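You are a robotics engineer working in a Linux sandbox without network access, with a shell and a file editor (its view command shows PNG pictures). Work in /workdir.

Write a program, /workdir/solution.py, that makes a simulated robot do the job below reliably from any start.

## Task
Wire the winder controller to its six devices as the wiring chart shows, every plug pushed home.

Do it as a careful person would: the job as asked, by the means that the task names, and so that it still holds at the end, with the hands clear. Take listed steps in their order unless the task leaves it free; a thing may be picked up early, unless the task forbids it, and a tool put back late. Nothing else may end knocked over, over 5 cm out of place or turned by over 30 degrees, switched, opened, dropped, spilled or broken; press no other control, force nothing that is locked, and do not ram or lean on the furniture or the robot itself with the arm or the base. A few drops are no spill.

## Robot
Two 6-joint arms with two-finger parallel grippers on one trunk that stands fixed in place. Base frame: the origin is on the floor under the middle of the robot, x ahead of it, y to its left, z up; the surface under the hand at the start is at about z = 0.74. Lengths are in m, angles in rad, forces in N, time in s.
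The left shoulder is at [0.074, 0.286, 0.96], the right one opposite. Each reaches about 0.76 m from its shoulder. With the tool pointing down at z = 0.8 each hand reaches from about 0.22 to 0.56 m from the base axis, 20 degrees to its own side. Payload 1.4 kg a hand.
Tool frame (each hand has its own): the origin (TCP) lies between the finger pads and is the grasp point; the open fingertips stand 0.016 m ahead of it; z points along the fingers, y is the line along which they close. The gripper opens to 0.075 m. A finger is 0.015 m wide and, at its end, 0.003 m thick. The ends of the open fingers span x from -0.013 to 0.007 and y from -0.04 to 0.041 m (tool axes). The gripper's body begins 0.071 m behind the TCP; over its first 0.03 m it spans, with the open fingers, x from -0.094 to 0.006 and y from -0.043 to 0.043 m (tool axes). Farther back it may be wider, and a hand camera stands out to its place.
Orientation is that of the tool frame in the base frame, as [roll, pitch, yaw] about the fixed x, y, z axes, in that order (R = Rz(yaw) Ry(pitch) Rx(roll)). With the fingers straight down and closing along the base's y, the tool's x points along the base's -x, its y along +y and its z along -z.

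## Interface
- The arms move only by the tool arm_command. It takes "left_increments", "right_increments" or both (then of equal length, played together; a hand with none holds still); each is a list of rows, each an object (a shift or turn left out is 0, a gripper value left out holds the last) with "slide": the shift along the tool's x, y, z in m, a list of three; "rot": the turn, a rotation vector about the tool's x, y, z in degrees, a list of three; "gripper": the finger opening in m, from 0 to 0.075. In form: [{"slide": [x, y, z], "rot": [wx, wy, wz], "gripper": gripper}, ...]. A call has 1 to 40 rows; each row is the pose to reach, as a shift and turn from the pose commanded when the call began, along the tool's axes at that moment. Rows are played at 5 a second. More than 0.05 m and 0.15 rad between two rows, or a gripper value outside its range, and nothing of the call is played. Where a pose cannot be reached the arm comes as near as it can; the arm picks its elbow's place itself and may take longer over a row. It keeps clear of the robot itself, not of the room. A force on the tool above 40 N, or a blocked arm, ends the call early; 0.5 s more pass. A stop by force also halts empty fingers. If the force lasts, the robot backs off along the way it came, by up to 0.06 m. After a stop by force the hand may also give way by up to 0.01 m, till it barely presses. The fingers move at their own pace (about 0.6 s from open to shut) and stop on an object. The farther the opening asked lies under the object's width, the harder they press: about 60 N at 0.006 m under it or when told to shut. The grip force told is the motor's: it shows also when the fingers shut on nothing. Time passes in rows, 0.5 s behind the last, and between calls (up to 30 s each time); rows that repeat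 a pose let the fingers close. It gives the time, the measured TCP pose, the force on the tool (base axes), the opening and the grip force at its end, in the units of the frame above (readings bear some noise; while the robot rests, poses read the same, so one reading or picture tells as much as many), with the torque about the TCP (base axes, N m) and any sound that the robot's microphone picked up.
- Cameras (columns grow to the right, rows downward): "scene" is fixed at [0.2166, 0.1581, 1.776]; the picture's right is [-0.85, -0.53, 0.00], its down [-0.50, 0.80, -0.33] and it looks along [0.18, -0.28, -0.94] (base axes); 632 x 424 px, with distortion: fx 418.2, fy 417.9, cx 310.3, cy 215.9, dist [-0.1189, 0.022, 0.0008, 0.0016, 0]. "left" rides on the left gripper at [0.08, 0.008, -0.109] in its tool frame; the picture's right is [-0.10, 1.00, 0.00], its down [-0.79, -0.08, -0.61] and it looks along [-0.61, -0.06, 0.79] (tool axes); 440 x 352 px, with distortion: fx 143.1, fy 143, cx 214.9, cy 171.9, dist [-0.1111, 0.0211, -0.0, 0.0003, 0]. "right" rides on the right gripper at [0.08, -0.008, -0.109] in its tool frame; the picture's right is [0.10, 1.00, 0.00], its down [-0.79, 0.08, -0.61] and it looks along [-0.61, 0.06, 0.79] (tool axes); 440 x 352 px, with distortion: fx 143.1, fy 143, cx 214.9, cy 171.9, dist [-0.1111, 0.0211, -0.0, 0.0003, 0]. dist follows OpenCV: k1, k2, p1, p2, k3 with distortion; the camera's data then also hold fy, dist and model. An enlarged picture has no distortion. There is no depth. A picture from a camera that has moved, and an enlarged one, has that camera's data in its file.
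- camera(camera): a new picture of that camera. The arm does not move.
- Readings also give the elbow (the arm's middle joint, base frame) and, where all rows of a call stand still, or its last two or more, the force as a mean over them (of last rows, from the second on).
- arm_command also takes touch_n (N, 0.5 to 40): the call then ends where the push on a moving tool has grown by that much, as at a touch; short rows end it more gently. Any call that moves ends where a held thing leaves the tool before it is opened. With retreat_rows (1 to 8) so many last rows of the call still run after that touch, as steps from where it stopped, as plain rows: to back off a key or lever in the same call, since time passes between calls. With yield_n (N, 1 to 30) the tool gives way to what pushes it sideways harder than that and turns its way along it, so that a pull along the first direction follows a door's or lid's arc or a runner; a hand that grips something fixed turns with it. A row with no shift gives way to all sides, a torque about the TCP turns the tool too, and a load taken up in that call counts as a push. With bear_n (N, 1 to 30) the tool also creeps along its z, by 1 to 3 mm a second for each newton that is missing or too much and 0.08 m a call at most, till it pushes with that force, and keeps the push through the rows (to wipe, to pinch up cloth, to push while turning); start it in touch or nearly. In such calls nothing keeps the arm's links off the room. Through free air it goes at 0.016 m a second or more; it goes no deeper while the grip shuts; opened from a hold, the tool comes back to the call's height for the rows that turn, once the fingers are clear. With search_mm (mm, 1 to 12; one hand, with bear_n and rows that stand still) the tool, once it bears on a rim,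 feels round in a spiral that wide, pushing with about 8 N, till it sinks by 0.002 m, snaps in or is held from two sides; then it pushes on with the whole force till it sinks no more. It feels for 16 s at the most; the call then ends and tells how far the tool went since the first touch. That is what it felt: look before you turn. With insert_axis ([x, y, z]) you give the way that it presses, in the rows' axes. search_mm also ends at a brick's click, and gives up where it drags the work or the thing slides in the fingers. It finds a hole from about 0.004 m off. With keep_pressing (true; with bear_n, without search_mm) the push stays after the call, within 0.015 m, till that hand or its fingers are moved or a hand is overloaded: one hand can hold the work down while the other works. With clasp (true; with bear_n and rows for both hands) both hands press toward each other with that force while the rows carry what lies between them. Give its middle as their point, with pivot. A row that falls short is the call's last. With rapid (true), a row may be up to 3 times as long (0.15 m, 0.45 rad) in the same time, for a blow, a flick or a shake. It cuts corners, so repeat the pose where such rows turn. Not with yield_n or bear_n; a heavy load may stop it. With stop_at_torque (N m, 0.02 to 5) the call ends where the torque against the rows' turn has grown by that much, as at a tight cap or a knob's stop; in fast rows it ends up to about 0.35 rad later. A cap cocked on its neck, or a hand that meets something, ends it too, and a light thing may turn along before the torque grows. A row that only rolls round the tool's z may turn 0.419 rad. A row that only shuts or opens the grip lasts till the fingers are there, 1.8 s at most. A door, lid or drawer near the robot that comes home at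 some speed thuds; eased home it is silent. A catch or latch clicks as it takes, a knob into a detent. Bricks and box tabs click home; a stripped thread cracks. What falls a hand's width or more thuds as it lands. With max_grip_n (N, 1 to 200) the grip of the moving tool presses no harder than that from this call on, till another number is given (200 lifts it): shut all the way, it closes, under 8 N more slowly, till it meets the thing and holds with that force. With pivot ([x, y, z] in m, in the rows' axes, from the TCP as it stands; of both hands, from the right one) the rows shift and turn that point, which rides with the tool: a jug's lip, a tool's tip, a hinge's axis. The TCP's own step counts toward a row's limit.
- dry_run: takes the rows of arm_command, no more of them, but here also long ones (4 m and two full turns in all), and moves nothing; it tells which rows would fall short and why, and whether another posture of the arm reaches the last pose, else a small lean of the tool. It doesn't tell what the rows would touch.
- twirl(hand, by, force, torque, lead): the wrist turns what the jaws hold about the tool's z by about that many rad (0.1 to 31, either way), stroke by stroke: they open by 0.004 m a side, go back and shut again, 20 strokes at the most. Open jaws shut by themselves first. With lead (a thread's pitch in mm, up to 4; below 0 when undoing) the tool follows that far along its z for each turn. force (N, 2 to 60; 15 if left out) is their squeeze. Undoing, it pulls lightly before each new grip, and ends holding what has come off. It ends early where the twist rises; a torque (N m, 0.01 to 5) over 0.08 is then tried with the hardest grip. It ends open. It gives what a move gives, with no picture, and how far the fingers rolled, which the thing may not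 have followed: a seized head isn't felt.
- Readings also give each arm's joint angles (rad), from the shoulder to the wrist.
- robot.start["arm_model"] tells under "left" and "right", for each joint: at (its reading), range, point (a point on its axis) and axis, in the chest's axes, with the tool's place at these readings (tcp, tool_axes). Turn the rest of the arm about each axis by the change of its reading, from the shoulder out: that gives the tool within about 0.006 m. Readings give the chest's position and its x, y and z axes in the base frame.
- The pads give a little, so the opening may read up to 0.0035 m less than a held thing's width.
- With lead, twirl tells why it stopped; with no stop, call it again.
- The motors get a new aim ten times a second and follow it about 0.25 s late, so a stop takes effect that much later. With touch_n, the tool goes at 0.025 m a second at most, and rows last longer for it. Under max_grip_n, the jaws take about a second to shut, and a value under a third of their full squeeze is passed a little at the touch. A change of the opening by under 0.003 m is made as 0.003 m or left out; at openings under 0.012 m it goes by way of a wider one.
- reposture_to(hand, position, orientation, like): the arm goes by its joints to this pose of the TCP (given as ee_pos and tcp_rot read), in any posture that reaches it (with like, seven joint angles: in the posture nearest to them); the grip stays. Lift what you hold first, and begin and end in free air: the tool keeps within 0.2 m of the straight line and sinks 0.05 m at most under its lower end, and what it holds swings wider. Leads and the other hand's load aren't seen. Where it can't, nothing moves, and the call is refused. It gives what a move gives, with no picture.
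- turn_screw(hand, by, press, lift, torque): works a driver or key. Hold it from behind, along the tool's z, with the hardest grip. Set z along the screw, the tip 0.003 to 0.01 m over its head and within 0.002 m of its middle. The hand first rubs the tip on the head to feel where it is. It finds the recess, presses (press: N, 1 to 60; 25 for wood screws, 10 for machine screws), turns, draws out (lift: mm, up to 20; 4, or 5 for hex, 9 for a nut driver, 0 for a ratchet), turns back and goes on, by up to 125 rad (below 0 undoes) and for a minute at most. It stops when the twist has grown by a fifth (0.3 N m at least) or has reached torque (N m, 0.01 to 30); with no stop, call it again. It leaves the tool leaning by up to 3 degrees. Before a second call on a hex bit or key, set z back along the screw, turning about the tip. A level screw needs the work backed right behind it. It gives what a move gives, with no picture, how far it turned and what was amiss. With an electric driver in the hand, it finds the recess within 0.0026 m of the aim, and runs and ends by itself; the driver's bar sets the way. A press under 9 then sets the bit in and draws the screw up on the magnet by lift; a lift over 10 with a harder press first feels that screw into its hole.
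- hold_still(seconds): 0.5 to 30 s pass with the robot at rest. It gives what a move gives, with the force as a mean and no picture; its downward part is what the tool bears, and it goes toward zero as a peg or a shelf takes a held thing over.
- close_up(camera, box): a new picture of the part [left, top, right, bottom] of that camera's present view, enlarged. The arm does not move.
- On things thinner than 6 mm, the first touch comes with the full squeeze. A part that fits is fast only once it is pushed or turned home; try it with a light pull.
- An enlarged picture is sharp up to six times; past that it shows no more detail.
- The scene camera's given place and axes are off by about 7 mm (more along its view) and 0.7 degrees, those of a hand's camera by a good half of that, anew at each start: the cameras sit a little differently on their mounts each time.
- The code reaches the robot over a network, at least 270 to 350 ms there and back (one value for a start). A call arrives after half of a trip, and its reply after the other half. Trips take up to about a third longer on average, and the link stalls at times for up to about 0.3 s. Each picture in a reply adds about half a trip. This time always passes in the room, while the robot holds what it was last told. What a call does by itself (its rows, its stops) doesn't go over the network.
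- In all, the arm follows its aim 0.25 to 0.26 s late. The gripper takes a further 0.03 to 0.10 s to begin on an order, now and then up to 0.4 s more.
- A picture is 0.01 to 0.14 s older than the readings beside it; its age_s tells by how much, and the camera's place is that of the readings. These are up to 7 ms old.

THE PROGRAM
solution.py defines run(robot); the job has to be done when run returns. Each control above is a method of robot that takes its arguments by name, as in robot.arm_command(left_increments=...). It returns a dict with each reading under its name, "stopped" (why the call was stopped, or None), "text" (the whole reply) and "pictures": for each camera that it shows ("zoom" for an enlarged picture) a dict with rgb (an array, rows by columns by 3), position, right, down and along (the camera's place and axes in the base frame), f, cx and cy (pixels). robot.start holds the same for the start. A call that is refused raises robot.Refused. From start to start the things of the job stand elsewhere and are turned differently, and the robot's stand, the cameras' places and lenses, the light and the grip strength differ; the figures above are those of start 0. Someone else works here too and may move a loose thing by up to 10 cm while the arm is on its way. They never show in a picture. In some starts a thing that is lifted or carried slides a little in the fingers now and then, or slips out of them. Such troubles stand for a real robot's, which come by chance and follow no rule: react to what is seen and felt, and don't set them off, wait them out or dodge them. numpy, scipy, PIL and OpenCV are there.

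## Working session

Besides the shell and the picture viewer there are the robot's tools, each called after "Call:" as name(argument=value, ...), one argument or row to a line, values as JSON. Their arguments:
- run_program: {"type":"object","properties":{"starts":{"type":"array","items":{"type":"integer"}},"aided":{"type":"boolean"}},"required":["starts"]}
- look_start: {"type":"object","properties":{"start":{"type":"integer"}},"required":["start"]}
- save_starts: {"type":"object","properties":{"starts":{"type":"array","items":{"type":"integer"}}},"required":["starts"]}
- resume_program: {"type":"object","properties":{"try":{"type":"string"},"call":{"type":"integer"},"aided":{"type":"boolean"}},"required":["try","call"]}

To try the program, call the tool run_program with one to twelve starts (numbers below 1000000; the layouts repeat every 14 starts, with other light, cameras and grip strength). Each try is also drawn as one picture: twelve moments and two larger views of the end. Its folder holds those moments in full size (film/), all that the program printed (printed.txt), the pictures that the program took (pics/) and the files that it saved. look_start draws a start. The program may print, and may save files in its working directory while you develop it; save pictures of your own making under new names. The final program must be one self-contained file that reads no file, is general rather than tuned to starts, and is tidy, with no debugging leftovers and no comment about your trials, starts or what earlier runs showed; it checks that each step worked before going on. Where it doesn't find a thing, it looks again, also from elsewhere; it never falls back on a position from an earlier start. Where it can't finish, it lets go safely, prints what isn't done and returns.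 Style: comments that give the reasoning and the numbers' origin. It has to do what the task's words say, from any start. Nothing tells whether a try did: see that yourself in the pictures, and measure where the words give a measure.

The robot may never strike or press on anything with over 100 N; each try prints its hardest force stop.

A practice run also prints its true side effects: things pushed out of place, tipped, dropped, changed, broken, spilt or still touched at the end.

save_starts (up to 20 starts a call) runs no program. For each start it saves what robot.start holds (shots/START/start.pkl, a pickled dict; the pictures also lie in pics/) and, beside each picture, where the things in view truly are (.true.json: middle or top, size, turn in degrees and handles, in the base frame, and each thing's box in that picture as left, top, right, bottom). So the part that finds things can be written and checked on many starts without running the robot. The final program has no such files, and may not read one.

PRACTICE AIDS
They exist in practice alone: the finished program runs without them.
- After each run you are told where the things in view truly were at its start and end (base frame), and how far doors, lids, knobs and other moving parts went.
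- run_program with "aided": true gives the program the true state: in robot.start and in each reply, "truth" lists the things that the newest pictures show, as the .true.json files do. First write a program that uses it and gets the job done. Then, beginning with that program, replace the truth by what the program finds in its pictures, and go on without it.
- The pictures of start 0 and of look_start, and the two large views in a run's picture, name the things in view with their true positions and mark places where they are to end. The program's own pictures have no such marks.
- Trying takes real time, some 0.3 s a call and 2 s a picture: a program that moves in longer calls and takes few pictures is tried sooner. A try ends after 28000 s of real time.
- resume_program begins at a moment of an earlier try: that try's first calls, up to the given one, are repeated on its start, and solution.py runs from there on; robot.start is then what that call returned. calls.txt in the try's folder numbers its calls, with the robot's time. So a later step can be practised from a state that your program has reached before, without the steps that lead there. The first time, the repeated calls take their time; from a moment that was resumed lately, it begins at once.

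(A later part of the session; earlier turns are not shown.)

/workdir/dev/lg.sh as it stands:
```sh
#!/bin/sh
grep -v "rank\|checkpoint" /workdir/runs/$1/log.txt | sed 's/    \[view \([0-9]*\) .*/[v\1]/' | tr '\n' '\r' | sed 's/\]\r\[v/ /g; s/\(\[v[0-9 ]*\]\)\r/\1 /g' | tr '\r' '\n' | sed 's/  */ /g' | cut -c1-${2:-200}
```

```bash
cd /workdir; for r in 032_start119 032_start108; do echo == $r; sh dev/lg.sh $r 170 | awk '!/^ (plug|down|in hand|socket|before|other|seen|hoist)/'; done
```

```text
== 032_start119
survey: misfit 0.42 {'controller': [0.468, -0.101, -0.005, -0.008], 'right': [0.322, -0.441, -1.578, -0.004], 'left': [0.322, 0.241, 1.569, -0.0]}
[v0] chart ['yellow', 'orange', 'purple', 'white', 'blue', 'red'] [0.74 0.9 0.67 0.7 0.85 0.75] 1.0
[v1 2] seen {}
Connection blue right cost 1.5 [35. 0. 0.] False ('right', 1) [0.408 0.143] 91 spot [0.384 0.0796 0.7483] None t 56.7
 drive 24: tip [11.7 0.3 0.2] rot [ 0.3 0.1 -0.6] F [-1. -1.8 0.5] snap 
[v5 6] seen {'blue': [([0.386, 0.039, 0.749], 82)]}
Connection blue right cost 0.2 [35. 0. 0.] False ('controller', 4) [0.386 0.039] 82 spot None None t 108.4
 drive 24: tip [ 0.2 -4.3 -1.6] rot [-1.1 2.7 0.3] F [-5.1 0.3 3.1] 
 pull 2: tip [-15.6 -2.7 -9.2] rot [-0.8 2.3 0.3] F [ 2.8 1. -3.1] 
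 drive 24: tip [11.6 0.5 0.1] rot [ 0.2 -0.1 -0.2] F [-4.1 -0.7 1.5] snap 
[v10 11] seen {}
Connection orange right cost 6.1 [35. 0. 0.] False ('left', 0) [0.265 0.201] 88 spot [ 0.3073 -0.26 0.7483] None t 155.8
 drive 24: tip [ 0.1 3.4 -5.3] rot [0.4 1.7 0.5] F [ 1.3 -3. -1. ] 
 pull 2: tip [-12.9 1.8 -7. ] rot [ 0.7 1.8 -0.3] F [-8.1 4.5 1.3] 
 drive 24: tip [ 3. -0.6 0.9] rot [-0.3 0.3 0.6] F [ 5.5 -4.7 -0.6] 
 drive 29: tip [12. -0.6 0.8] rot [-0. -0.3 0.2] F [ 4.9 -4.2 0.7] snap 
[v15 16] seen {'orange': [([0.289, -0.229, 0.75], -61)]}
Connection orange right cost 1.1 [35. -8. 0.] False ('controller', 1) [ 0.289 -0.229] -61 spot None None t 220.7
 drive 24: tip [ 2.2 -5.4 -1.9] rot [-1.7 2.3 0.1] F [-7.9 -4.4 3.1] 
 pull 2: tip [-12.4 -0.4 -7.9] rot [-0.6 2.2 0.6] F [ 3.4 5.3 -2.1] 
 drive 24: tip [12.3 0.2 0.9] rot [ 0.3 0.3 -0.1] F [-0.8 0.1 -0.3] snap 
[v20 21] seen {}
Connection yellow right cost 9.9 [35. 0. 0.] False ('left', 2) [0.284 0.089] 92 spot [ 0.2923 -0.2599 0.7483] None t 265.9
 drive 24: tip [9.8 0.8 0.5] rot [-0. -0.1 0.8] F [ 4.3 -6. -1. ] 
 drive 29: tip [12.2 0.6 0.3] rot [-0.7 -0.8 0.6] F [-1.7 -0. -3.5] snap 
[v24 25] seen {'yellow': [([0.306, -0.229, 0.749], -98)]}
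Connection yellow left cost 1.3 [35. 0. 0.] False ('controller', 0) [ 0.306 -0.229] -98 spot None None t 314.0
 drive 24: tip [13.2 0.7 0.4] rot [ 0.2 -1.1 0.6] F [ 5.2 -4.7 -3.7] snap 
[v28 29] seen {}
Connection purple right cost 8.6 [35. 0. 0.] False ('left', 1) [ 0.403 -0.351] -64 spot [ 0.3974 -0.2405 0.7483] None t 350.9
 drive 24: tip [12.3 0.2 2. ] rot [ 0.2 -0.5 0.4] F [ 7.9 -6.9 -0.6] snap 
[v32 33] seen {'purple': [([0.384, -0.206, 0.747], -33)]}
Connection purple right cost 7.7 [35. 0. 0.] False ('left', 1) [0.322 0.225] 90 spot [ 0.3072 -0.28 0.7483] ('left', 1) t 397.9
 pull 16: tip [-18.3 -8.5 -7.8] rot [ 1.2 5.3 -2.8] F [ 1.3 0.5 -0.1] pop 
 drive 24: tip [12. 0.4 1.5] rot [-0.4 -1.1 0. ] F [ 7.7 -7.3 0.2] snap 
[v36 37] seen {'purple': [([0.249, -0.201, 0.748], -73)]}
Connection purple left cost 7.5 [35. -8. 0.] False ('controller', 2) [ 0.249 -0.201] -73 spot None None t 443.8
 drive 24: tip [2.8 4.5 6.9] rot [1.2 1.6 0. ] F [ 0.3 -7.2 -0.1] 
 pull 2: tip [-5.6 -5.5 6.8] rot [-0.7 0.8 -1.3] F [0.4 0.2 0.8] 
 drive 24: tip [13.5 0.8 0.7] rot [ 0.2 -0.6 0.4] F [-1. -1.3 -1.9] snap 
[v41 42] seen {}
Connection white right cost 5.5 [35. 0. 0.] False ('right', 0) [ 0.344 -0.262] -71 spot [0.3689 0.0597 0.7483] None t 495.5
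 drive 24: tip [ 2.4 -1. -2.7] rot [-0.2 2.5 -0.2] F [-2.7 -5.5 1.7] 
 pull 2: tip [-7.7 2.5 -4. ] rot [0.3 2.2 0.7] F [-1.3 4.8 -0.2] 
 drive 24: tip [11.7 0.2 0.1] rot [ 0.3 0.2 -0.9] F [-0.5 -3.9 0.9] snap 
[v46 47] seen {'white': [([0.353, 0.011, 0.748], 68)]}
Connection white right cost 8.9 [35. 0. 0.] False ('right', 0) [ 0.412 -0.426] -90 spot [0.249 0.0803 0.7483] ('right', 0) t 555.6
 pull 16: tip [ 2.9 2.3 -1. ] rot [-0.3 0.8 1. ] F [11.7 5.2 -4.2] 
 pull 19: tip [-74.9 14.7 -15.1] rot [ 0.9 14.7 5.8] F [ 0.3 4.8 -0.9] pop 
 lay [ 0.247 -0.363 1.04 ] 0.2
 drive 24: tip [13.8 0.1 0.9] rot [ 0.5 -0.6 -1. ] F [-1.2 -0.8 -3.8] snap 
[v50 51] seen {'white': [([0.242, 0.005, 0.749], 114)]}
Connection white right cost 1.6 [35. 8. 0.] False ('controller', 3) [0.242 0.005] 114 spot None None t 610.6
 drive 24: tip [ 8. -2.6 4.9] rot [-0.2 -0.1 -0.1] F [-5.4 -2.9 2.6] 
 pull 2: tip [-3.8 -1.3 -5.7] rot [-0.4 1.6 0.5] F [ 1.2 2.8 -3.9] 
 drive 24: tip [ 5.5 -1.7 0.2] rot [-0.5 0.7 0.4] F [-7.6 -1.7 6.7] 
 drive 29: tip [ 5.6 -1.5 0.4] rot [-0.4 0.9 0.2] F [-3.4 -3.1 1.8] 
 pull 2: tip [-4.3 -0.6 -5.9] rot [-0.4 1.4 0.3] F [ 1.7 1.7 -1.6] 
 drive 24: tip [ 6. -2.4 -0.7] rot [-0.5 0.6 -0.1] F [-5.3 -1.3 4.3] 
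 drive 29: tip [ 6.4 -2.4 -3.1] rot [-0.7 1.1 0.1] F [-5.5 -2. 4.5] 
 pull 2: tip [ -5.7 -1.5 -10.1] rot [-0.7 1.8 0.6] F [ 2.5 1.7 -2.8] 
Trouble: the white plug did not go home
[v57 58] seen {'white': [([0.395, -0.114, 0.748], 0)]}
Connection white right cost 2.3 [40. 0. 0.] False ('controller', 3) [ 0.395 -0.114] 0 spot None None t 689.7
 drive 24: tip [12.1 1.1 0. ] rot [ 0.6 0.4 -0.1] F [-2.5 -2.6 -2.5] snap 
[v61 62] seen {}
Connection red right cost 14.7 [ 29. -22. 0.] False ('right', 2) [ 0.219 -0.357] -86 spot [0.3988 0.0395 0.7483] None t 717.4
 drive 24: tip [12.4 1. 0.9] rot [-0.2 -0. -0.3] F [-0.3 -5.1 -1.1] snap 
[v65 66] seen {'red': [([0.371, -0.03, 0.747], 23)]}
Connection red right cost 9.8 [35. 0. 0.] False ('right', 2) [ 0.232 -0.425] -90 spot [0.2936 0.0001 0.7483] ('right', 2) t 761.1
 pull 16: tip [-22.2 2.6 -11.4] rot [0.8 8.9 2.8] F [1.7 0.2 1.3] pop 
 drive 24: tip [12.6 0.5 0.7] rot [-0.3 -0.1 -0.4] F [-2.8 -0.3 0.5] snap 
[v69 70] seen {'red': [([0.318, -0.03, 0.748], 16)]}
Connection red right cost 24.9 [ 29. -15. 24.] False ('controller', 5) [ 0.318 -0.03 ] 16 spot None None t 808.4
 drive 24: tip [ 1.5 -2.1 2.2] rot [-0.8 1.8 0.1] F [-3.6 0.7 2.1] 
 pull 2: tip [-13.3 0.5 -5.3] rot [-0. 2.3 0.3] F [ 3.3 1.7 -0.3] 
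 drive 24: tip [ 3.4 -0.4 0.8] rot [-0.6 1.5 0.4] F [-3.3 -0.1 2.5] 
 drive 29: tip [-11.1 -5.2 -2.3] rot [ 1.9 5.7 -0.3] F [-3.4 -0.4 0.5] stopped in row 12 (right hand): the arm was blocked; the commanded pos
 pull 2: tip [-6.3 1.8 -4.2] rot [-0.5 -1.4 0.4] F [ 3.6 2. -2.2] 
 drive 24: tip [ 4.6 1.4 -2.1] rot [-0.9 1.6 0.3] F [-5.9 -0.1 3.9] 
 drive 29: tip [-12.5 -4.2 -1.2] rot [ 0.3 5.3 -0.4] F [-3.8 -0.7 0. ] stopped in row 12 (right hand): the arm was blocked; the commanded pos
 pull 2: tip [-7.2 3.8 -2.6] rot [-0.2 -1.9 0.2] F [ 2.8 0.8 -1.6] 
 drive 24: tip [5.3 1.6 2.7] rot [0. 1.3 0.8] F [-2.7 1.9 3.8] 
 drive 29: tip [-9.7 -1.5 0.7] rot [2.1 5. 0.3] F [-3.5 -0.8 0.7] stopped in row 12 (right hand): the arm was blocked; the commanded pos
 pull 2: tip [-6.7 1.4 -3.3] rot [-0.4 -1.5 0.5] F [ 3.7 1.8 -2. ] 
Trouble: the red plug did not go home
[v76 77] seen {'red': [([0.424, -0.238, 0.746], -24)]}
Connection red right cost 4.7 [35. 8. 12.] False ('controller', 5) [ 0.424 -0.238] -24 spot None None t 893.0
 drive 24: tip [11.9 0.6 0.1] rot [-0.7 0.5 -0.2] F [-6.1 -1. 1.2] snap 
[v80] inspect {('controller', 4): [0.8], ('controller', 3): [-0.7], ('controller', 5): [-1.1]}
[v81] inspect {('controller', 1): [-0.1], ('controller', 0): [-0.2], ('controller', 2): [-0.9]}
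[v82] inspect {('left', 0): [0.1], ('left', 2): [0.2], ('left', 1): [-0.1]}
[v83] inspect {('right', 1): [-0.0], ('right', 0): [0.4], ('right', 2): [0.3]}
All twelve plugs are home.
wiring right
== 032_start108
survey: misfit 0.55 {'controller': [0.516, -0.105, -0.006, -0.004], 'right': [0.369, -0.445, -1.583, -0.009], 'left': [0.372, 0.236, 1.572, -0.004]}
[v0] chart ['yellow', 'orange', 'purple', 'white', 'blue', 'red'] [0.68 0.93 0.69 0.74 0.85 0.81] 1.0
[v1 2] seen {}
Connection white right cost 1.3 [35. 0. 0.] False ('right', 0) [0.372 0.087] 89 spot [0.3718 0.096 0.7483] None t 66.1
 drive 24: tip [13.1 -0.4 0.1] rot [-0.1 0. -0.9] F [-0.4 -4.2 -1.1] snap 
[v5 6] seen {'white': [([0.402, 0.034, 0.749], 96)]}
Connection white right cost 0.3 [35. 0. 0.] False ('controller', 3) [0.402 0.034] 96 spot None None t 113.5
 drive 24: tip [9.9 0.6 0.7] rot [0.8 0.3 0.2] F [-0.9 0.7 0.4] 
 drive 29: tip [12.4 -1.1 0.5] rot [ 0.7 0.1 -0.3] F [-7. -1.8 0.9] snap 
[v9 10] seen {}
Connection red right cost 0.2 [35. 0. 0.] False ('right', 2) [0.259 0.139] 87 spot [0.4017 0.0758 0.7483] None t 152.1
 drive 24: tip [12.8 -0.2 0.7] rot [-0.1 0.3 -0.8] F [-1. 1. -1.3] snap 
[v13 14] seen {'red': [([0.387, -0.05, 0.749], 13)]}
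Connection red right cost 0.2 [35. 0. 0.] False ('controller', 5) [ 0.387 -0.05 ] 13 spot None None t 194.5
 drive 24: tip [11.9 0.4 1.5] rot [0.1 0.2 0.1] F [ 0.3 -0.1 0.1] snap 
[v17 18] seen {}
Connection orange right cost 5.4 [35. 0. 0.] False ('left', 0) [0.31 0.125] 92 spot [ 0.3095 -0.2837 0.7483] None t 225.2
 drive 24: tip [13. 0.5 1.1] rot [ 0.5 -0.3 -0. ] F [ 7.9 -6.1 -2.8] snap 
[v21 22] seen {'orange': [([0.298, -0.205, 0.75], -34)]}
Connection orange left cost 12.7 [ 35. 8. -24.] False ('controller', 1) [ 0.298 -0.205] -34 spot None None t 270.0
 drive 24: tip [14.3 1. 0.6] rot [ 0.4 -0.8 0.6] F [-1.9 -4.5 1.1] snap 
[v25 26] seen {}
Connection purple right cost 10.0 [35. 0. 0.] False ('left', 1) [ 0.394 -0.385] -92 spot [ 0.2945 -0.2836 0.7483] None t 307.3
 drive 24: tip [14. 0.5 0.3] rot [ 0.4 -0.6 0.4] F [-6. 3.7 -1. ] snap 
[v29 30] seen {'purple': [([0.252, -0.228, 0.748], -108)]}
Connection purple right cost 10.8 [35. 0. 0.] False ('left', 1) [0.372 0.22 ] 90 spot [ 0.4451 -0.1845 0.7483] ('left', 1) t 353.7
 pull 16: tip [ 4.2 -3.3 -2.5] rot [-0.3 0.6 -0.9] F [2.4 8.5 0.1] 
 pull 19: tip [-79.6 -27.7 -26.7] rot [ 2.7 13. -7.8] F [-7.3 6.5 0. ] pop 
 drive 24: tip [13.2 0.2 2.1] rot [ 0.1 -0.8 0.5] F [ 8.4 -9.3 -0.9] snap 
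[v33 34] seen {'purple': [([0.436, -0.187, 0.747], -19)]}
Connection purple right cost 2.9 [35. 8. 0.] False ('controller', 2) [ 0.436 -0.187] -19 spot None None t 402.9
 drive 24: tip [12.2 0. 1.1] rot [ 0.9 0.3 -0. ] F [-5.3 -2.7 -1.2] snap 
[v37 38] seen {}
Connection yellow right cost 15.5 [35. -8. 0.] False ('left', 2) [ 0.323 -0.419] -88 spot [ 0.2651 -0.1834 0.7483] None t 431.9
 drive 24: tip [13.4 2. -0.6] rot [ 0.2 -0.3 1.1] F [-7.4 2.4 -0.8] 
 drive 29: tip [15.2 2. -0.1] rot [-0. -0.7 0.8] F [-0. -1.8 -1.3] snap 
[v41 42] seen {'yellow': [([0.234, -0.135, 0.748], -158)]}
Connection yellow left cost 2.2 [40. 0. 0.] False ('controller', 0) [ 0.234 -0.135] -158 spot None None t 478.9
 drive 24: tip [13.9 0.9 0.6] rot [ 0.5 -0.6 0.4] F [ 1.8 -4.8 -0.1] snap 
[v45 46] seen {}
Relaying blue left cost 0.1 [29. 0. 0.] True [0.5866 0.2277] True 0.466 landing [ 0.354 -0.3639] [-0. -1.] t 546.0
 lay [0.718 0.225 0.775] 0.5
 lay [0.718 0.225 0.78 ] 0.5
 lay [0.718 0.225 0.785] 0.5
 lay [0.648 0.226 0.89 ] 0.2
 lay [0.618 0.226 0.99 ] 0.5
 lay [0.718 0.345 0.775] 0.8
 lay [0.718 0.345 0.78 ] 0.8
 lay [0.718 0.345 0.785] 0.8
 lay [0.648 0.346 0.89 ] 0.5
 lay [0.618 0.346 0.99 ] 0.5
[v48 49] seen {}
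Connection blue right cost 12.8 [ 22. 0. -24.] False ('right', 1) [ 0.294 -0.187] 154 spot [0.3867 0.0759 0.7483] None t 592.4
 lay [ 0.295 -0.192 1.04 ] 0.2
 drive 24: tip [12.4 0. -0.2] rot [ 0.5 0.3 -0.6] F [-1.3 -3.3 -0.5] snap 
[v52 53] seen {'blue': [([0.398, 0.021, 0.748], 30)]}
Connection blue right cost 7.0 [35. 0. 0.] False ('right', 1) [ 0.369 -0.429] -91 spot [ 0.2809 -0.0435 0.7483] ('right', 1) t 644.2
 pull 16: tip [-41.7 11.1 -9.3] rot [ 0.6 11. 4.2] F [ 1.3 5.7 -1.4] pop 
 drive 24: tip [12.9 -0.1 0.5] rot [-0.2 -0.1 -0.5] F [-0.4 -4.2 -1.1] snap 
[v56 57] seen {'blue': [([0.268, -0.129, 0.748], 106)]}
Connection blue right cost 0.2 [35. 0. 0.] False ('controller', 4) [ 0.268 -0.129] 106 spot None None t 689.9
 drive 24: tip [-0.9 -1.6 -5.4] rot [-0.7 2.7 0.2] F [-5.4 -1.5 1.6] 
 pull 2: tip [-18.7 0.2 -12.6] rot [-0.6 3.2 0.2] F [ 3.5 1.4 -2.5] 
 drive 24: tip [11.6 -0.4 0.8] rot [0.2 0.4 0.3] F [-3.1 0.9 1.5] snap 
[v61] inspect {('controller', 3): [-0.5], ('controller', 5): [-1.0], ('controller', 4): [-1.5]}
[v62] inspect {('controller', 1): [-0.9], ('controller', 2): [-1.3], ('controller', 0): [-1.1]}
[v63] inspect {('left', 0): [0.0], ('left', 1): [-0.2], ('left', 2): [0.1]}
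[v64] inspect {('right', 0): [0.5], ('right', 2): [0.0], ('right', 1): [0.0]}
All twelve plugs are home.
wiring right
```

```bash
cd /workdir; for r in 032_start112 032_start100; do echo == $r; sh dev/lg.sh $r 170 | awk '!/^ (plug|down|in hand|socket|before|other|seen|hoist)/'; done
```

```text
== 032_start112
survey: misfit 0.68 {'controller': [0.569, -0.104, -0.013, -0.003], 'right': [0.42, -0.443, -1.592, -0.004], 'left': [0.427, 0.238, 1.569, 0.004]}
[v0] chart ['yellow', 'orange', 'purple', 'white', 'blue', 'red'] [0.51 0.9 0.59 0.51 0.81 0.71] 1.0
[v1 2] seen {}
Connection blue right cost 3.0 [29. 8. 0.] False ('right', 1) [ 0.513 -0.29 ] -93 spot [0.3065 0.0994 0.7483] None t 60.1
 lay [ 0.347 -0.272 1.04 ] 0.2
 drive 24: tip [14. 0.2 0.1] rot [ 0.5 -0.1 -1. ] F [-2.5 -6.7 1.8] snap 
[v5 6] seen {'blue': [([0.366, 0.035, 0.749], 102)]}
Connection blue right cost 0.8 [35. 0. 0.] False ('controller', 4) [0.366 0.035] 102 spot None None t 114.0
 drive 24: tip [11.8 0.3 0.9] rot [0.3 0.4 0.2] F [-2.9 -0.4 -0.2] snap 
[v9 10] seen {}
Connection white right cost 0.7 [35. 0. 0.] False ('right', 0) [0.398 0.196] 93 spot [0.3057 0.0394 0.7483] None t 148.2
 drive 24: tip [14.2 -0.6 0.2] rot [ 0.2 -0.4 -0.8] F [-0.2 -7.5 -1.4] snap 
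[v13 14] seen {'white': [([0.329, 0.001, 0.75], 117)]}
Connection white right cost 1.1 [35. 0. 0.] False ('controller', 3) [0.329 0.001] 117 spot None None t 191.4
 drive 24: tip [-3.2 -2.3 -2.4] rot [-0.8 3.4 0.4] F [-2.3 0.1 2.2] 
 pull 2: tip [-17.5 0.2 -11.8] rot [-0.1 2.6 0.4] F [ 6.5 3.5 -2.5] 
 drive 24: tip [-0.3 -0.5 2.9] rot [-0.6 2.2 0.8] F [-9.5 -2.9 3.8] 
 pull 2: tip [-16.8 3.7 -12.5] rot [-0.2 2.7 0.8] F [ 6.6 3.1 -1.5] 
 drive 24: tip [ 0.3 -2.2 2.1] rot [-0.4 2.7 0.2] F [-6.6 -0.8 1.7] 
 pull 2: tip [-15.8 0.8 -11.8] rot [-0.3 2.8 0.3] F [ 7. 1.7 -3. ] 
Trouble: the white plug cannot be pushed home as it is held
[v20 21] seen {'white': [([0.5, -0.101, 0.749], 1)]}
Connection white right cost 3.3 [40. 0. 0.] False ('controller', 3) [ 0.5 -0.101] 1 spot None None t 264.6
 drive 24: tip [ 0.9 -2.7 0.2] rot [-0.7 2. -0.1] F [-4.7 -1.4 1.1] 
 pull 2: tip [-16.5 0.1 -12.5] rot [-0.3 2.9 0.3] F [ 6. 2.7 -2.7] 
 drive 24: tip [ 0.7 -2.8 -1.8] rot [-0.6 2.3 0.2] F [-9.1 -2.6 2.7] 
 pull 2: tip [-15.9 -0.6 -13.7] rot [-0.4 2.5 0.3] F [ 5.9 3.1 -2.9] 
 drive 24: tip [ 9.8 -1.6 3.3] rot [ 0.3 0.2 -0.2] F [-10.8 -3.8 3. ] 
 drive 29: tip [12.3 -0.7 3.4] rot [ 0.4 -0.1 -0.2] F [-2. -0. 0.6] snap 
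[v26 27] seen {}
Connection orange right cost 4.7 [35. 0. 0.] False ('left', 0) [0.323 0.21 ] 91 spot [ 0.4667 -0.2627 0.7483] None t 326.9
 drive 24: tip [13.5 0.9 1.1] rot [ 0.7 -0.4 0.4] F [ 4.2 -5. -1.6] snap 
[v30 31] seen {'orange': [([0.453, -0.218, 0.749], -49)]}
Connection orange right cost 3.1 [35. 8. 0.] False ('controller', 1) [ 0.453 -0.218] -49 spot None None t 370.9
 drive 24: tip [ 1.9 -1. 6.5] rot [0.1 1.8 0.6] F [-10. -6. 1.1] 
 pull 2: tip [-12.9 5.2 -4.9] rot [-0.2 2. 1.1] F [ 5.2 3.8 -1.4] 
 drive 24: tip [ 8.3 0.3 -2.2] rot [1.4 0.7 0.1] F [ 2.3 0.8 -5.6] 
 drive 29: tip [10.5 0.1 -2.5] rot [1.6 0.7 0. ] F [-3.2 -2.3 0. ] 
 drive 33: tip [11.8 1.7 -1.6] rot [1.1 0.5 0. ] F [-2. -0.5 -1.9] snap 
[v35 36] seen {}
Connection yellow left cost 15.1 [ 22. 0. -24.] False ('left', 2) [0.403 0.051] 95 spot [ 0.3027 -0.1806 0.7483] None t 425.4
 drive 24: tip [17.3 -0.2 0.1] rot [-0.1 -1.1 0.3] F [-0.9 -4.1 -0.8] snap 
[v39 40] seen {'yellow': [([0.27, -0.156, 0.748], -96)]}
Connection yellow left cost 2.0 [35. 0. 0.] False ('controller', 0) [ 0.27 -0.156] -96 spot None None t 470.6
 drive 24: tip [-2. 1.2 -1.1] rot [0.9 2.4 0.1] F [-2.1 -1.9 0.3] 
 pull 2: tip [-14.7 0.5 -5.2] rot [ 0.5 1.8 -0.9] F [-8.9 5.4 1.4] 
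 drive 24: tip [ 0.8 -1.4 6.7] rot [ 0.4 1.2 -0. ] F [ 2.7 -4. 0.6] 
 pull 2: tip [-10. -3.9 0.5] rot [ 0.1 1.2 -0.7] F [-7.2 5.2 0.2] 
 drive 24: tip [12.6 0.6 1.1] rot [ 0.2 -0.8 0.8] F [ 5.4 -5.2 -1. ] snap 
[v45 46] seen {}
Connection purple right cost 9.9 [40. -8. 0.] False ('left', 1) [ 0.572 -0.453] -77 spot [ 0.4811 -0.3029 0.7483] None t 532.6
 drive 24: tip [10.9 0.9 1.7] rot [-0.4 -0. 0.5] F [ 1.2 -4.4 -1.9] 
 drive 29: tip [13.7 0.8 1.6] rot [-0.6 -0.3 0.5] F [ 0.5 0.8 -2.2] snap 
[v49 50] seen {'purple': [([0.447, -0.24, 0.748], -67)]}
Connection purple right cost 1.6 [35. 0. 0.] False ('controller', 2) [ 0.447 -0.24 ] -67 spot None None t 587.2
 drive 24: tip [ 1.9 -6.5 -0.4] rot [-0.9 2.1 0.1] F [-3.7 -1.1 1.6] 
 pull 2: tip [-13.2 -1.4 -14.3] rot [-0.6 2.9 0.6] F [ 6.6 5.3 -2.4] 
 drive 24: tip [12.6 0.8 1.3] rot [ 0.6 0.2 -0.1] F [-1.1 -0.1 -0.8] snap 
[v54 55] seen {}
Connection red right cost 6.7 [35. 0. 0.] False ('right', 2) [ 0.288 -0.353] -74 spot [ 0.3049 -0.0206 0.7483] None t 633.0
 drive 24: tip [14.3 -0. 0.3] rot [ 0.1 0.1 -0.9] F [-0.3 -3.8 -0.8] snap 
[v58 59] seen {'red': [([0.291, -0.003, 0.749], 50)]}
Connection red right cost 1.6 [35. 0. 12.] False ('controller', 5) [ 0.291 -0.003] 50 spot None None t 674.8
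 drive 24: tip [12.4 0.7 1.3] rot [ 0.2 -0.2 -0. ] F [ 1.5 0.3 -1.4] snap 
[v62] inspect {('controller', 4): [-1.2], ('controller', 3): [-0.9], ('controller', 5): [-1.5]}
[v63] inspect {('controller', 1): [0.4], ('controller', 0): [-0.4], ('controller', 2): [-1.6]}
[v64] inspect {('left', 0): [0.2], ('left', 2): [0.5], ('left', 1): [-0.4]}
[v65] inspect {('right', 1): [0.3], ('right', 0): [0.6], ('right', 2): [-0.1]}
All twelve plugs are home.
wiring right
== 032_start100
survey: misfit 1.46 {'controller': [0.482, -0.104, 0.016, -0.008], 'right': [0.335, -0.45, -1.564, -0.001], 'left': [0.336, 0.241, 1.643, 0.002]}
[v0] chart ['yellow', 'orange', 'purple', 'white', 'blue', 'red'] [0.62 0.89 0.61 0.69 0.85 0.61] 1.0
[v1 2] seen {}
Connection blue right cost 1.0 [35. 0. 0.] False ('right', 1) [0.403 0.176] 88 spot [0.3641 0.0742 0.7483] None t 59.5
 drive 24: tip [ 0.6 -0.9 -4.5] rot [-0.8 3.1 0.5] F [-3.5 -5.3 2.5] 
 pull 2: tip [-8.9 2.7 -3.1] rot [0.2 2.1 0.8] F [-1.4 2.8 0.4] 
 drive 24: tip [11.4 -1.7 0.7] rot [-0.4 -0.1 -0.5] F [-1.9 -4.3 2.6] snap 
[v6 7] seen {'blue': [([0.374, 0.044, 0.748], 85)]}
Connection blue right cost 0.2 [35. 0. 0.] False ('controller', 4) [0.374 0.044] 85 spot None None t 122.5
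 drive 24: tip [ 8.1 -1.2 1. ] rot [ 0. 0.5 -0. ] F [-2.5 -0.1 1.8] snap 
[v10 11] seen {}
Connection white right cost 5.4 [29. 0. 0.] False ('right', 0) [ 0.358 -0.234] -84 spot [0.3941 0.0747 0.7483] None t 155.6
 lay [ 0.284 -0.222 0.84 ] 100.0
 lay [ 0.264 -0.223 1.04 ] 100.0
 drive 24: tip [11.9 -1.1 0.8] rot [ 0.1 0.2 -0.4] F [ 0.4 -1.6 -2. ] snap 
[v14 15] seen {'white': [([0.423, 0.037, 0.748], 76)]}
Connection white right cost 0.5 [40. 0. 0.] False ('controller', 3) [0.423 0.037] 76 spot None None t 200.1
 drive 24: tip [ 9. -1.9 1.1] rot [-0.2 0.9 0.3] F [-8.3 -2.3 0.8] 
 drive 29: tip [ 8.5 -1.4 1.6] rot [-0.3 0.8 0.4] F [-4.1 -1.1 2. ] 
 drive 33: tip [ 8.7 -1.7 2.9] rot [-0.7 0.8 0.3] F [-2.8 -0.9 1.7] 
 pull 2: tip [-3.4 -1.6 -8.5] rot [-0.7 2.3 0.6] F [ 4.4 3.5 -2.3] 
 drive 24: tip [10.8 -1.7 -0.1] rot [ 0.1 0.4 -0.2] F [-6.9 -2.6 1.5] snap 
[v20 21] seen {}
Connection red right cost 0.6 [35. 0. 0.] False ('right', 2) [0.246 0.159] 88 spot [0.3491 0.074 0.7483] None t 258.2
 drive 24: tip [-0.8 -5.1 -5.7] rot [-1.6 2.9 -0.1] F [-3.3 -2.2 2. ] 
 pull 2: tip [-11.9 -0.3 -5.8] rot [-0.5 1.9 0.5] F [-2.2 2.7 0.2] 
 drive 24: tip [10.4 -1. 1. ] rot [-0.6 -0.5 -0.4] F [-2.1 -5.9 4.6] snap 
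[v25 26] seen {'red': [([0.355, -0.01, 0.747], 31)]}
Connection red right cost 0.2 [35. 0. 0.] False ('controller', 5) [ 0.355 -0.01 ] 31 spot None None t 312.8
 drive 24: tip [ 3.7 -0.3 1.3] rot [-0.7 1.4 -0.1] F [-4.7 -0.6 3.3] 
 drive 29: tip [ 7.4 -0.6 0.8] rot [-0.6 1. 0.1] F [-3.9 -0.8 0.1] snap 
[v29 30] seen {}
Connection orange right cost 8.1 [35. 0. 0.] False ('left', 0) [0.309 0.215] 86 spot [ 0.3401 -0.3062 0.7483] None t 347.1
 drive 24: tip [5.7 2.9 1.6] rot [0.5 0.6 0.5] F [-0.1 -1. -0.3] 
 drive 29: tip [6. 3.7 1.6] rot [0.4 0.7 0.8] F [ 2.1 -2.8 -0.6] 
 pull 2: tip [-6.2 -0.4 -6.8] rot [ 0.4 1.7 -1. ] F [-6.4 3.5 0.8] 
 drive 24: tip [5.9 3.6 1.8] rot [0.9 0.7 0.7] F [ 0.9 -2.7 -0.9] 
 drive 29: tip [6.1 5.5 1.5] rot [1.1 0.7 1. ] F [ 2.6 -3.1 -0.4] 
 pull 2: tip [-6.9 -1.3 -6.1] rot [ 0.8 1.8 -0.8] F [-5.8 3.5 -0.4] 
 drive 24: tip [6.1 5.1 2.8] rot [0.5 1. 0.6] F [ 0.3 -2.5 1.4] 
 pull 2: tip [-6.1 -1.6 -6.7] rot [ 0.2 1.8 -1.1] F [-4.5 2.4 -0.8] 
 drive 24: tip [5.7 2.7 7.9] rot [0.8 0.4 0.7] F [-1.4 -0.5 0.3] 
 pull 2: tip [-7.6 -1.3 -3.7] rot [ 0.4 1.6 -0.7] F [-6.2 3.8 0.4] 
Trouble: the orange plug did not go home
[v36 37] seen {}
Connection purple right cost 18.1 [ 35. -15. 0.] False ('left', 1) [0.475 0.113] 57 spot [ 0.2639 -0.2274 0.7483] None t 449.4
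 drive 24: tip [11.4 -0.4 1. ] rot [ 0.2 -0.5 0.1] F [-0.6 -2.4 -1.8] snap 
[v40 41] seen {'purple': [([0.302, -0.243, 0.75], -73)]}
Connection purple right cost 18.5 [35. 0. 0.] False ('left', 1) [0.338 0.225] 94 spot [ 0.2626 -0.1474 0.7483] ('left', 1) t 493.0
 pull 16: tip [ 4.7 -2.8 -2.7] rot [-0.2 0.9 -0.9] F [3. 8.3 0. ] 
 pull 19: tip [-82.5 -26.6 -28.7] rot [ 2. 13.9 -7.7] F [-6.5 4.9 0.6] pop 
 drive 24: tip [10.8 -1.2 1.5] rot [ 0.6 -0.2 -0.6] F [ 6.8 -6.2 0.4] snap 
[v44 45] seen {'purple': [([0.268, -0.1, 0.748], -24)]}
Connection purple right cost 19.6 [40. 0. 0.] False ('left', 1) [0.338 0.225] 94 spot [ 0.3101 -0.3067 0.7483] ('left', 1) t 542.0
 pull 16: tip [ 4.9 -3.9 -2.8] rot [-0.1 0.6 -0.8] F [7.1 7. 0.2] 
 pull 19: tip [-66.4 -31.7 -24.5] rot [ 2.8 10. -7.5] F [-8.9 4. 0.8] pop 
 drive 24: tip [-0.3 3.6 -4.5] rot [1.1 2.5 0.3] F [-6.6 0.9 0. ] 
 pull 2: tip [-12.1 -1.9 -6.4] rot [ 0.9 2. -0.8] F [-4.9 4.2 -0.3] 
 drive 24: tip [-0.2 1.1 6.4] rot [ 0.7 1.8 -0.1] F [-0.3 -3.5 0.1] 
 pull 2: tip [-10.4 -5.9 4.6] rot [-0.4 0.6 -0.9] F [-6.1 5.9 1.3] 
 drive 24: tip [11.2 -0.5 2.2] rot [ 0.1 -0.8 0. ] F [ 5.2 -7.3 -0.4] snap 
[v50 51] seen {'purple': [([0.313, -0.208, 0.748], -26)]}
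Connection purple right cost 21.4 [ 35. 0. -24.] False ('controller', 2) [ 0.313 -0.208] -26 spot None None t 625.7
[v53] Trouble: the fingers were held up
[v54 55] seen {'purple': [([0.312, -0.209, 0.748], -33)]}
Connection purple right cost 33.8 [ 35. -15. -24.] False ('controller', 2) [ 0.312 -0.209] -33 spot None None t 641.0
Trouble: the purple plug is no longer where it was seen
[v57 58] seen {'purple': [([0.312, -0.208, 0.748], -27)]}
Connection purple left cost 22.3 [22. 0. 0.] False ('left', 1) [0.338 0.225] 94 spot [ 0.2482 -0.1877 0.7483] ('left', 1) t 652.4
[v60] Trouble: the fingers were held up
[v61 62 63] inspect {('left', 1): [3.0, 1.3, 2.3]}
 drive 24: tip [10.9 0.5 0.9] rot [ 0.2 -0. -0. ] F [-3.3 -0.8 1.1] 
 drive 29: tip [10.8 0.6 1.2] rot [-0.3 -0.2 -0.2] F [-4.8 1.1 -0.5] 
 drive 33: tip [10.7 0.4 1.9] rot [-0.9 -0.3 -0.3] F [-0.3 -0.9 -4.1] 
[v65] inspect {('left', 1): [1.3]}
[v66 67] seen {'purple': [([0.303, -0.175, 0.748], -19)]}
Connection purple left cost 33.4 [ 29. -15. -24.] False ('controller', 2) [ 0.303 -0.175] -19 spot None None t 715.6
Trouble: the purple plug is no longer where it was seen
[v69 70] seen {'purple': [([0.328, -0.211, 0.747], -10)]}
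Connection orange right cost 16.3 [40. 0. 0.] False ('left', 0) [0.278 0.161] 65 spot [ 0.3848 -0.2855 0.7483] None t 725.4
 drive 24: tip [6. 0.9 7. ] rot [0.2 1.2 0.1] F [-0.4 -1.1 -0.2] 
 pull 2: tip [-3. -3.6 1.4] rot [ 0.2 1.2 -1. ] F [-0.6 0.9 -0.3] 
 drive 24: tip [6.2 3.7 2.8] rot [0. 0.4 0.7] F [ 3.8 -4.2 -0.5] 
 pull 2: tip [-5.5 -1.1 -6.2] rot [ 0.4 1.7 -0.8] F [-5.3 3.1 0.9] 
 drive 24: tip [5.7 1.4 7.8] rot [-0.1 1.3 0.3] F [-3.6 -0. 1.3] 
 pull 2: tip [-4. -4.2 0.4] rot [ 0. 1.1 -0.8] F [-6.6 4.8 0.9] 
 drive 24: tip [ 6. 4.5 -0.1] rot [0.3 0.7 0.8] F [ 3. -2.8 -0.4] 
 pull 2: tip [-6.6 -1.5 -8. ] rot [ 0.5 1.9 -0.7] F [-7.8 4.6 1.1] 
Trouble: the orange plug did not go home
[v76 77] seen {'purple': [([0.341, -0.238, 0.749], -79)]}
Relaying yellow right cost 2.9 [0. 0. 0.] True [ 0.2941 -0.0851] False 0.31 landing [0.3941 0.0747] [0. 1.] t 824.8
[v79 80] seen {'purple': [([0.341, -0.238, 0.748], -81)]}
Connection yellow right cost 19.7 [35. 0. 0.] False ('controller', 0) [0.393 0.079] 82 spot [ 0.3111 -0.3667 0.7483] None t 856.7
 drive 24: tip [ 4.2 -3.4 -0.8] rot [-1.3 1.7 0.7] F [-7.9 -6.7 1.5] 
 drive 29: tip [ 4.3 -4.1 0.5] rot [-1. 1.5 0.7] F [-2.2 -0.5 0.5] 
 pull 2: tip [-11.2 0.2 -9.1] rot [-0.7 2.4 1. ] F [ 5.4 7.5 -1.1] 
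 drive 24: tip [14.9 -0.6 -0.5] rot [ 0.6 -0.3 -0.2] F [-5.7 -7.6 -1. ] snap 
[v84 85] seen {'yellow': [([0.274, -0.27, 0.748], -97)], 'purple': [([0.34, -0.237, 0.748], -82)]}
Connection yellow right cost 13.8 [29. 0. 12.] False ('left', 2) [ 0.274 -0.27 ] -97 spot None None t 918.0
 drive 24: tip [-5.4 4.2 -3.5] rot [ 1.4 3.1 -0.4] F [-15.9 6.4 0.7] 
 pull 2: tip [-12. -1.7 -0.6] rot [-0.1 0.3 -0.2] F [-10.3 7.6 2. ] 
 drive 24: tip [5.4 0.8 2.7] rot [ 0.3 0.5 -0.9] F [-0.8 -1.5 0.6] snap 
[v89 90] seen {'purple': [([0.341, -0.238, 0.748], -81)]}
Connection orange right cost 15.6 [29. 0. 0.] False ('left', 0) [0.261 0.154] 69 spot [ 0.3248 -0.2865 0.7483] None t 967.0
 drive 24: tip [6.5 2.7 1.2] rot [0.2 1.1 0.8] F [ 5.1 -3.8 -0.7] 
 drive 29: tip [6.5 3.4 0.1] rot [0. 1.1 0.9] F [-2.1 -1.2 -1. ] 
 pull 2: tip [-5.2 -3.9 -5.4] rot [ 0.2 2.1 -0.9] F [-7.1 3. 0.3] 
 drive 24: tip [6.1 3.6 3.7] rot [0.4 0.4 0.6] F [ 1.5 -3.6 2.3] 
 pull 2: tip [-6.5 -0.5 -1.7] rot [ 0.3 1.6 -0.7] F [ 0.4 -0.5 0.2] 
 drive 24: tip [13.5 -0.8 -0.6] rot [ 0.5 -0.7 0.2] F [-7.5 2.7 -3.2] 
 drive 29: tip [17.3 -0.8 0.8] rot [ 0.5 -0.8 0.2] F [-0.5 -1.4 1.2] snap 
[v95 96] seen {'orange': [([0.276, -0.246, 0.748], -82)], 'purple': [([0.333, -0.236, 0.748], -73)]}
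Connection orange left cost 6.4 [35. 0. 0.] False ('controller', 1) [ 0.276 -0.246] -82 spot None None t 1050.5
 drive 24: tip [21.5 1.8 16.6] rot [-0.4 -2.5 1.3] F [-0.2 0.1 2. ] 
 pull 2: tip [ 8.8 1.3 -7.8] rot [ 0.7 1.8 -0.7] F [-4.2 5.2 1.7] 
 pull 6: tip [-24.5 1.9 -21.6] rot [ 1.8 6.1 -2.1] F [-3.2 5.1 0.5] 
 drive 24: tip [21.8 1.9 18.1] rot [-1. -3.3 1.1] F [ 2.6 -5.5 -0.6] 
 pull 2: tip [ 8.4 1.6 -6.8] rot [ 0.7 1.8 -0.8] F [-3.6 5. 1.5] 
 pull 6: tip [-24.7 3.3 -21.3] rot [ 2. 5.8 -2.3] F [-3.9 4.8 1.3] 
 drive 24: tip [21.8 3.2 16.4] rot [-0.5 -2.9 1.6] F [-2.9 0.4 0.2] 
 pull 2: tip [ 9. 1.6 -7.8] rot [ 1. 2. -0.7] F [ 1.9 -1. -0.4] 
 pull 6: tip [-25.4 3.4 -23.5] rot [ 2.1 6.2 -2.3] F [-3.8 4.1 2.1] 
 drive 24: tip [30.9 3.6 16. ] rot [-0.5 -4.4 2. ] F [ 4.5 -4.8 -0.9] 
 pull 2: tip [30. 3.9 12.6] rot [-0.9 -0.4 1.6] F [-4. 5.6 5.8] 
 pull 6: tip [28.6 4.3 12.4] rot [ 0.5 -0.8 1. ] F [-1.9 6.2 5.6] 
 pull 12: tip [25.7 6.4 12. ] rot [ 0.7 -0.8 0.8] F [3.3 8.4 8.4] 
[v102 103 104] inspect {('controller', 1): [3.0, 3.2, 2.8]}
 drive 24: tip [12.5 -0.3 0. ] rot [ 0.9 -0.2 -0.2] F [-4.7 -4.3 0.5] snap 
[v106] inspect {('controller', 1): [-0.9]}
[v107 108] seen {'purple': [([0.333, -0.235, 0.748], -73)]}
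Connection purple right cost 4.4 [35. 8. 0.] False ('controller', 2) [ 0.333 -0.235] -73 spot None None t 1174.6
 drive 24: tip [11.6 -0.5 0.5] rot [0.2 0.3 0. ] F [-2.8 -2.1 -1.9] snap 
[v111] inspect {('controller', 0): [-0.3], ('controller', 1): [-0.9], ('controller', 2): [-2.1]}
[v112] inspect {('controller', 4): [-0.2], ('controller', 3): [0.1], ('controller', 5): [-0.2]}
[v113] inspect {('right', 1): [0.5], ('right', 0): [0.5], ('right', 2): [0.4]}
[v114 115 116] inspect {('left', 1): [3.2, 0.7, 1.5], ('left', 2): [2.8, 1.2, 1.9], ('left', 0): [4.2, 1.5, 1.7]}
All twelve plugs are home.
wiring right
```

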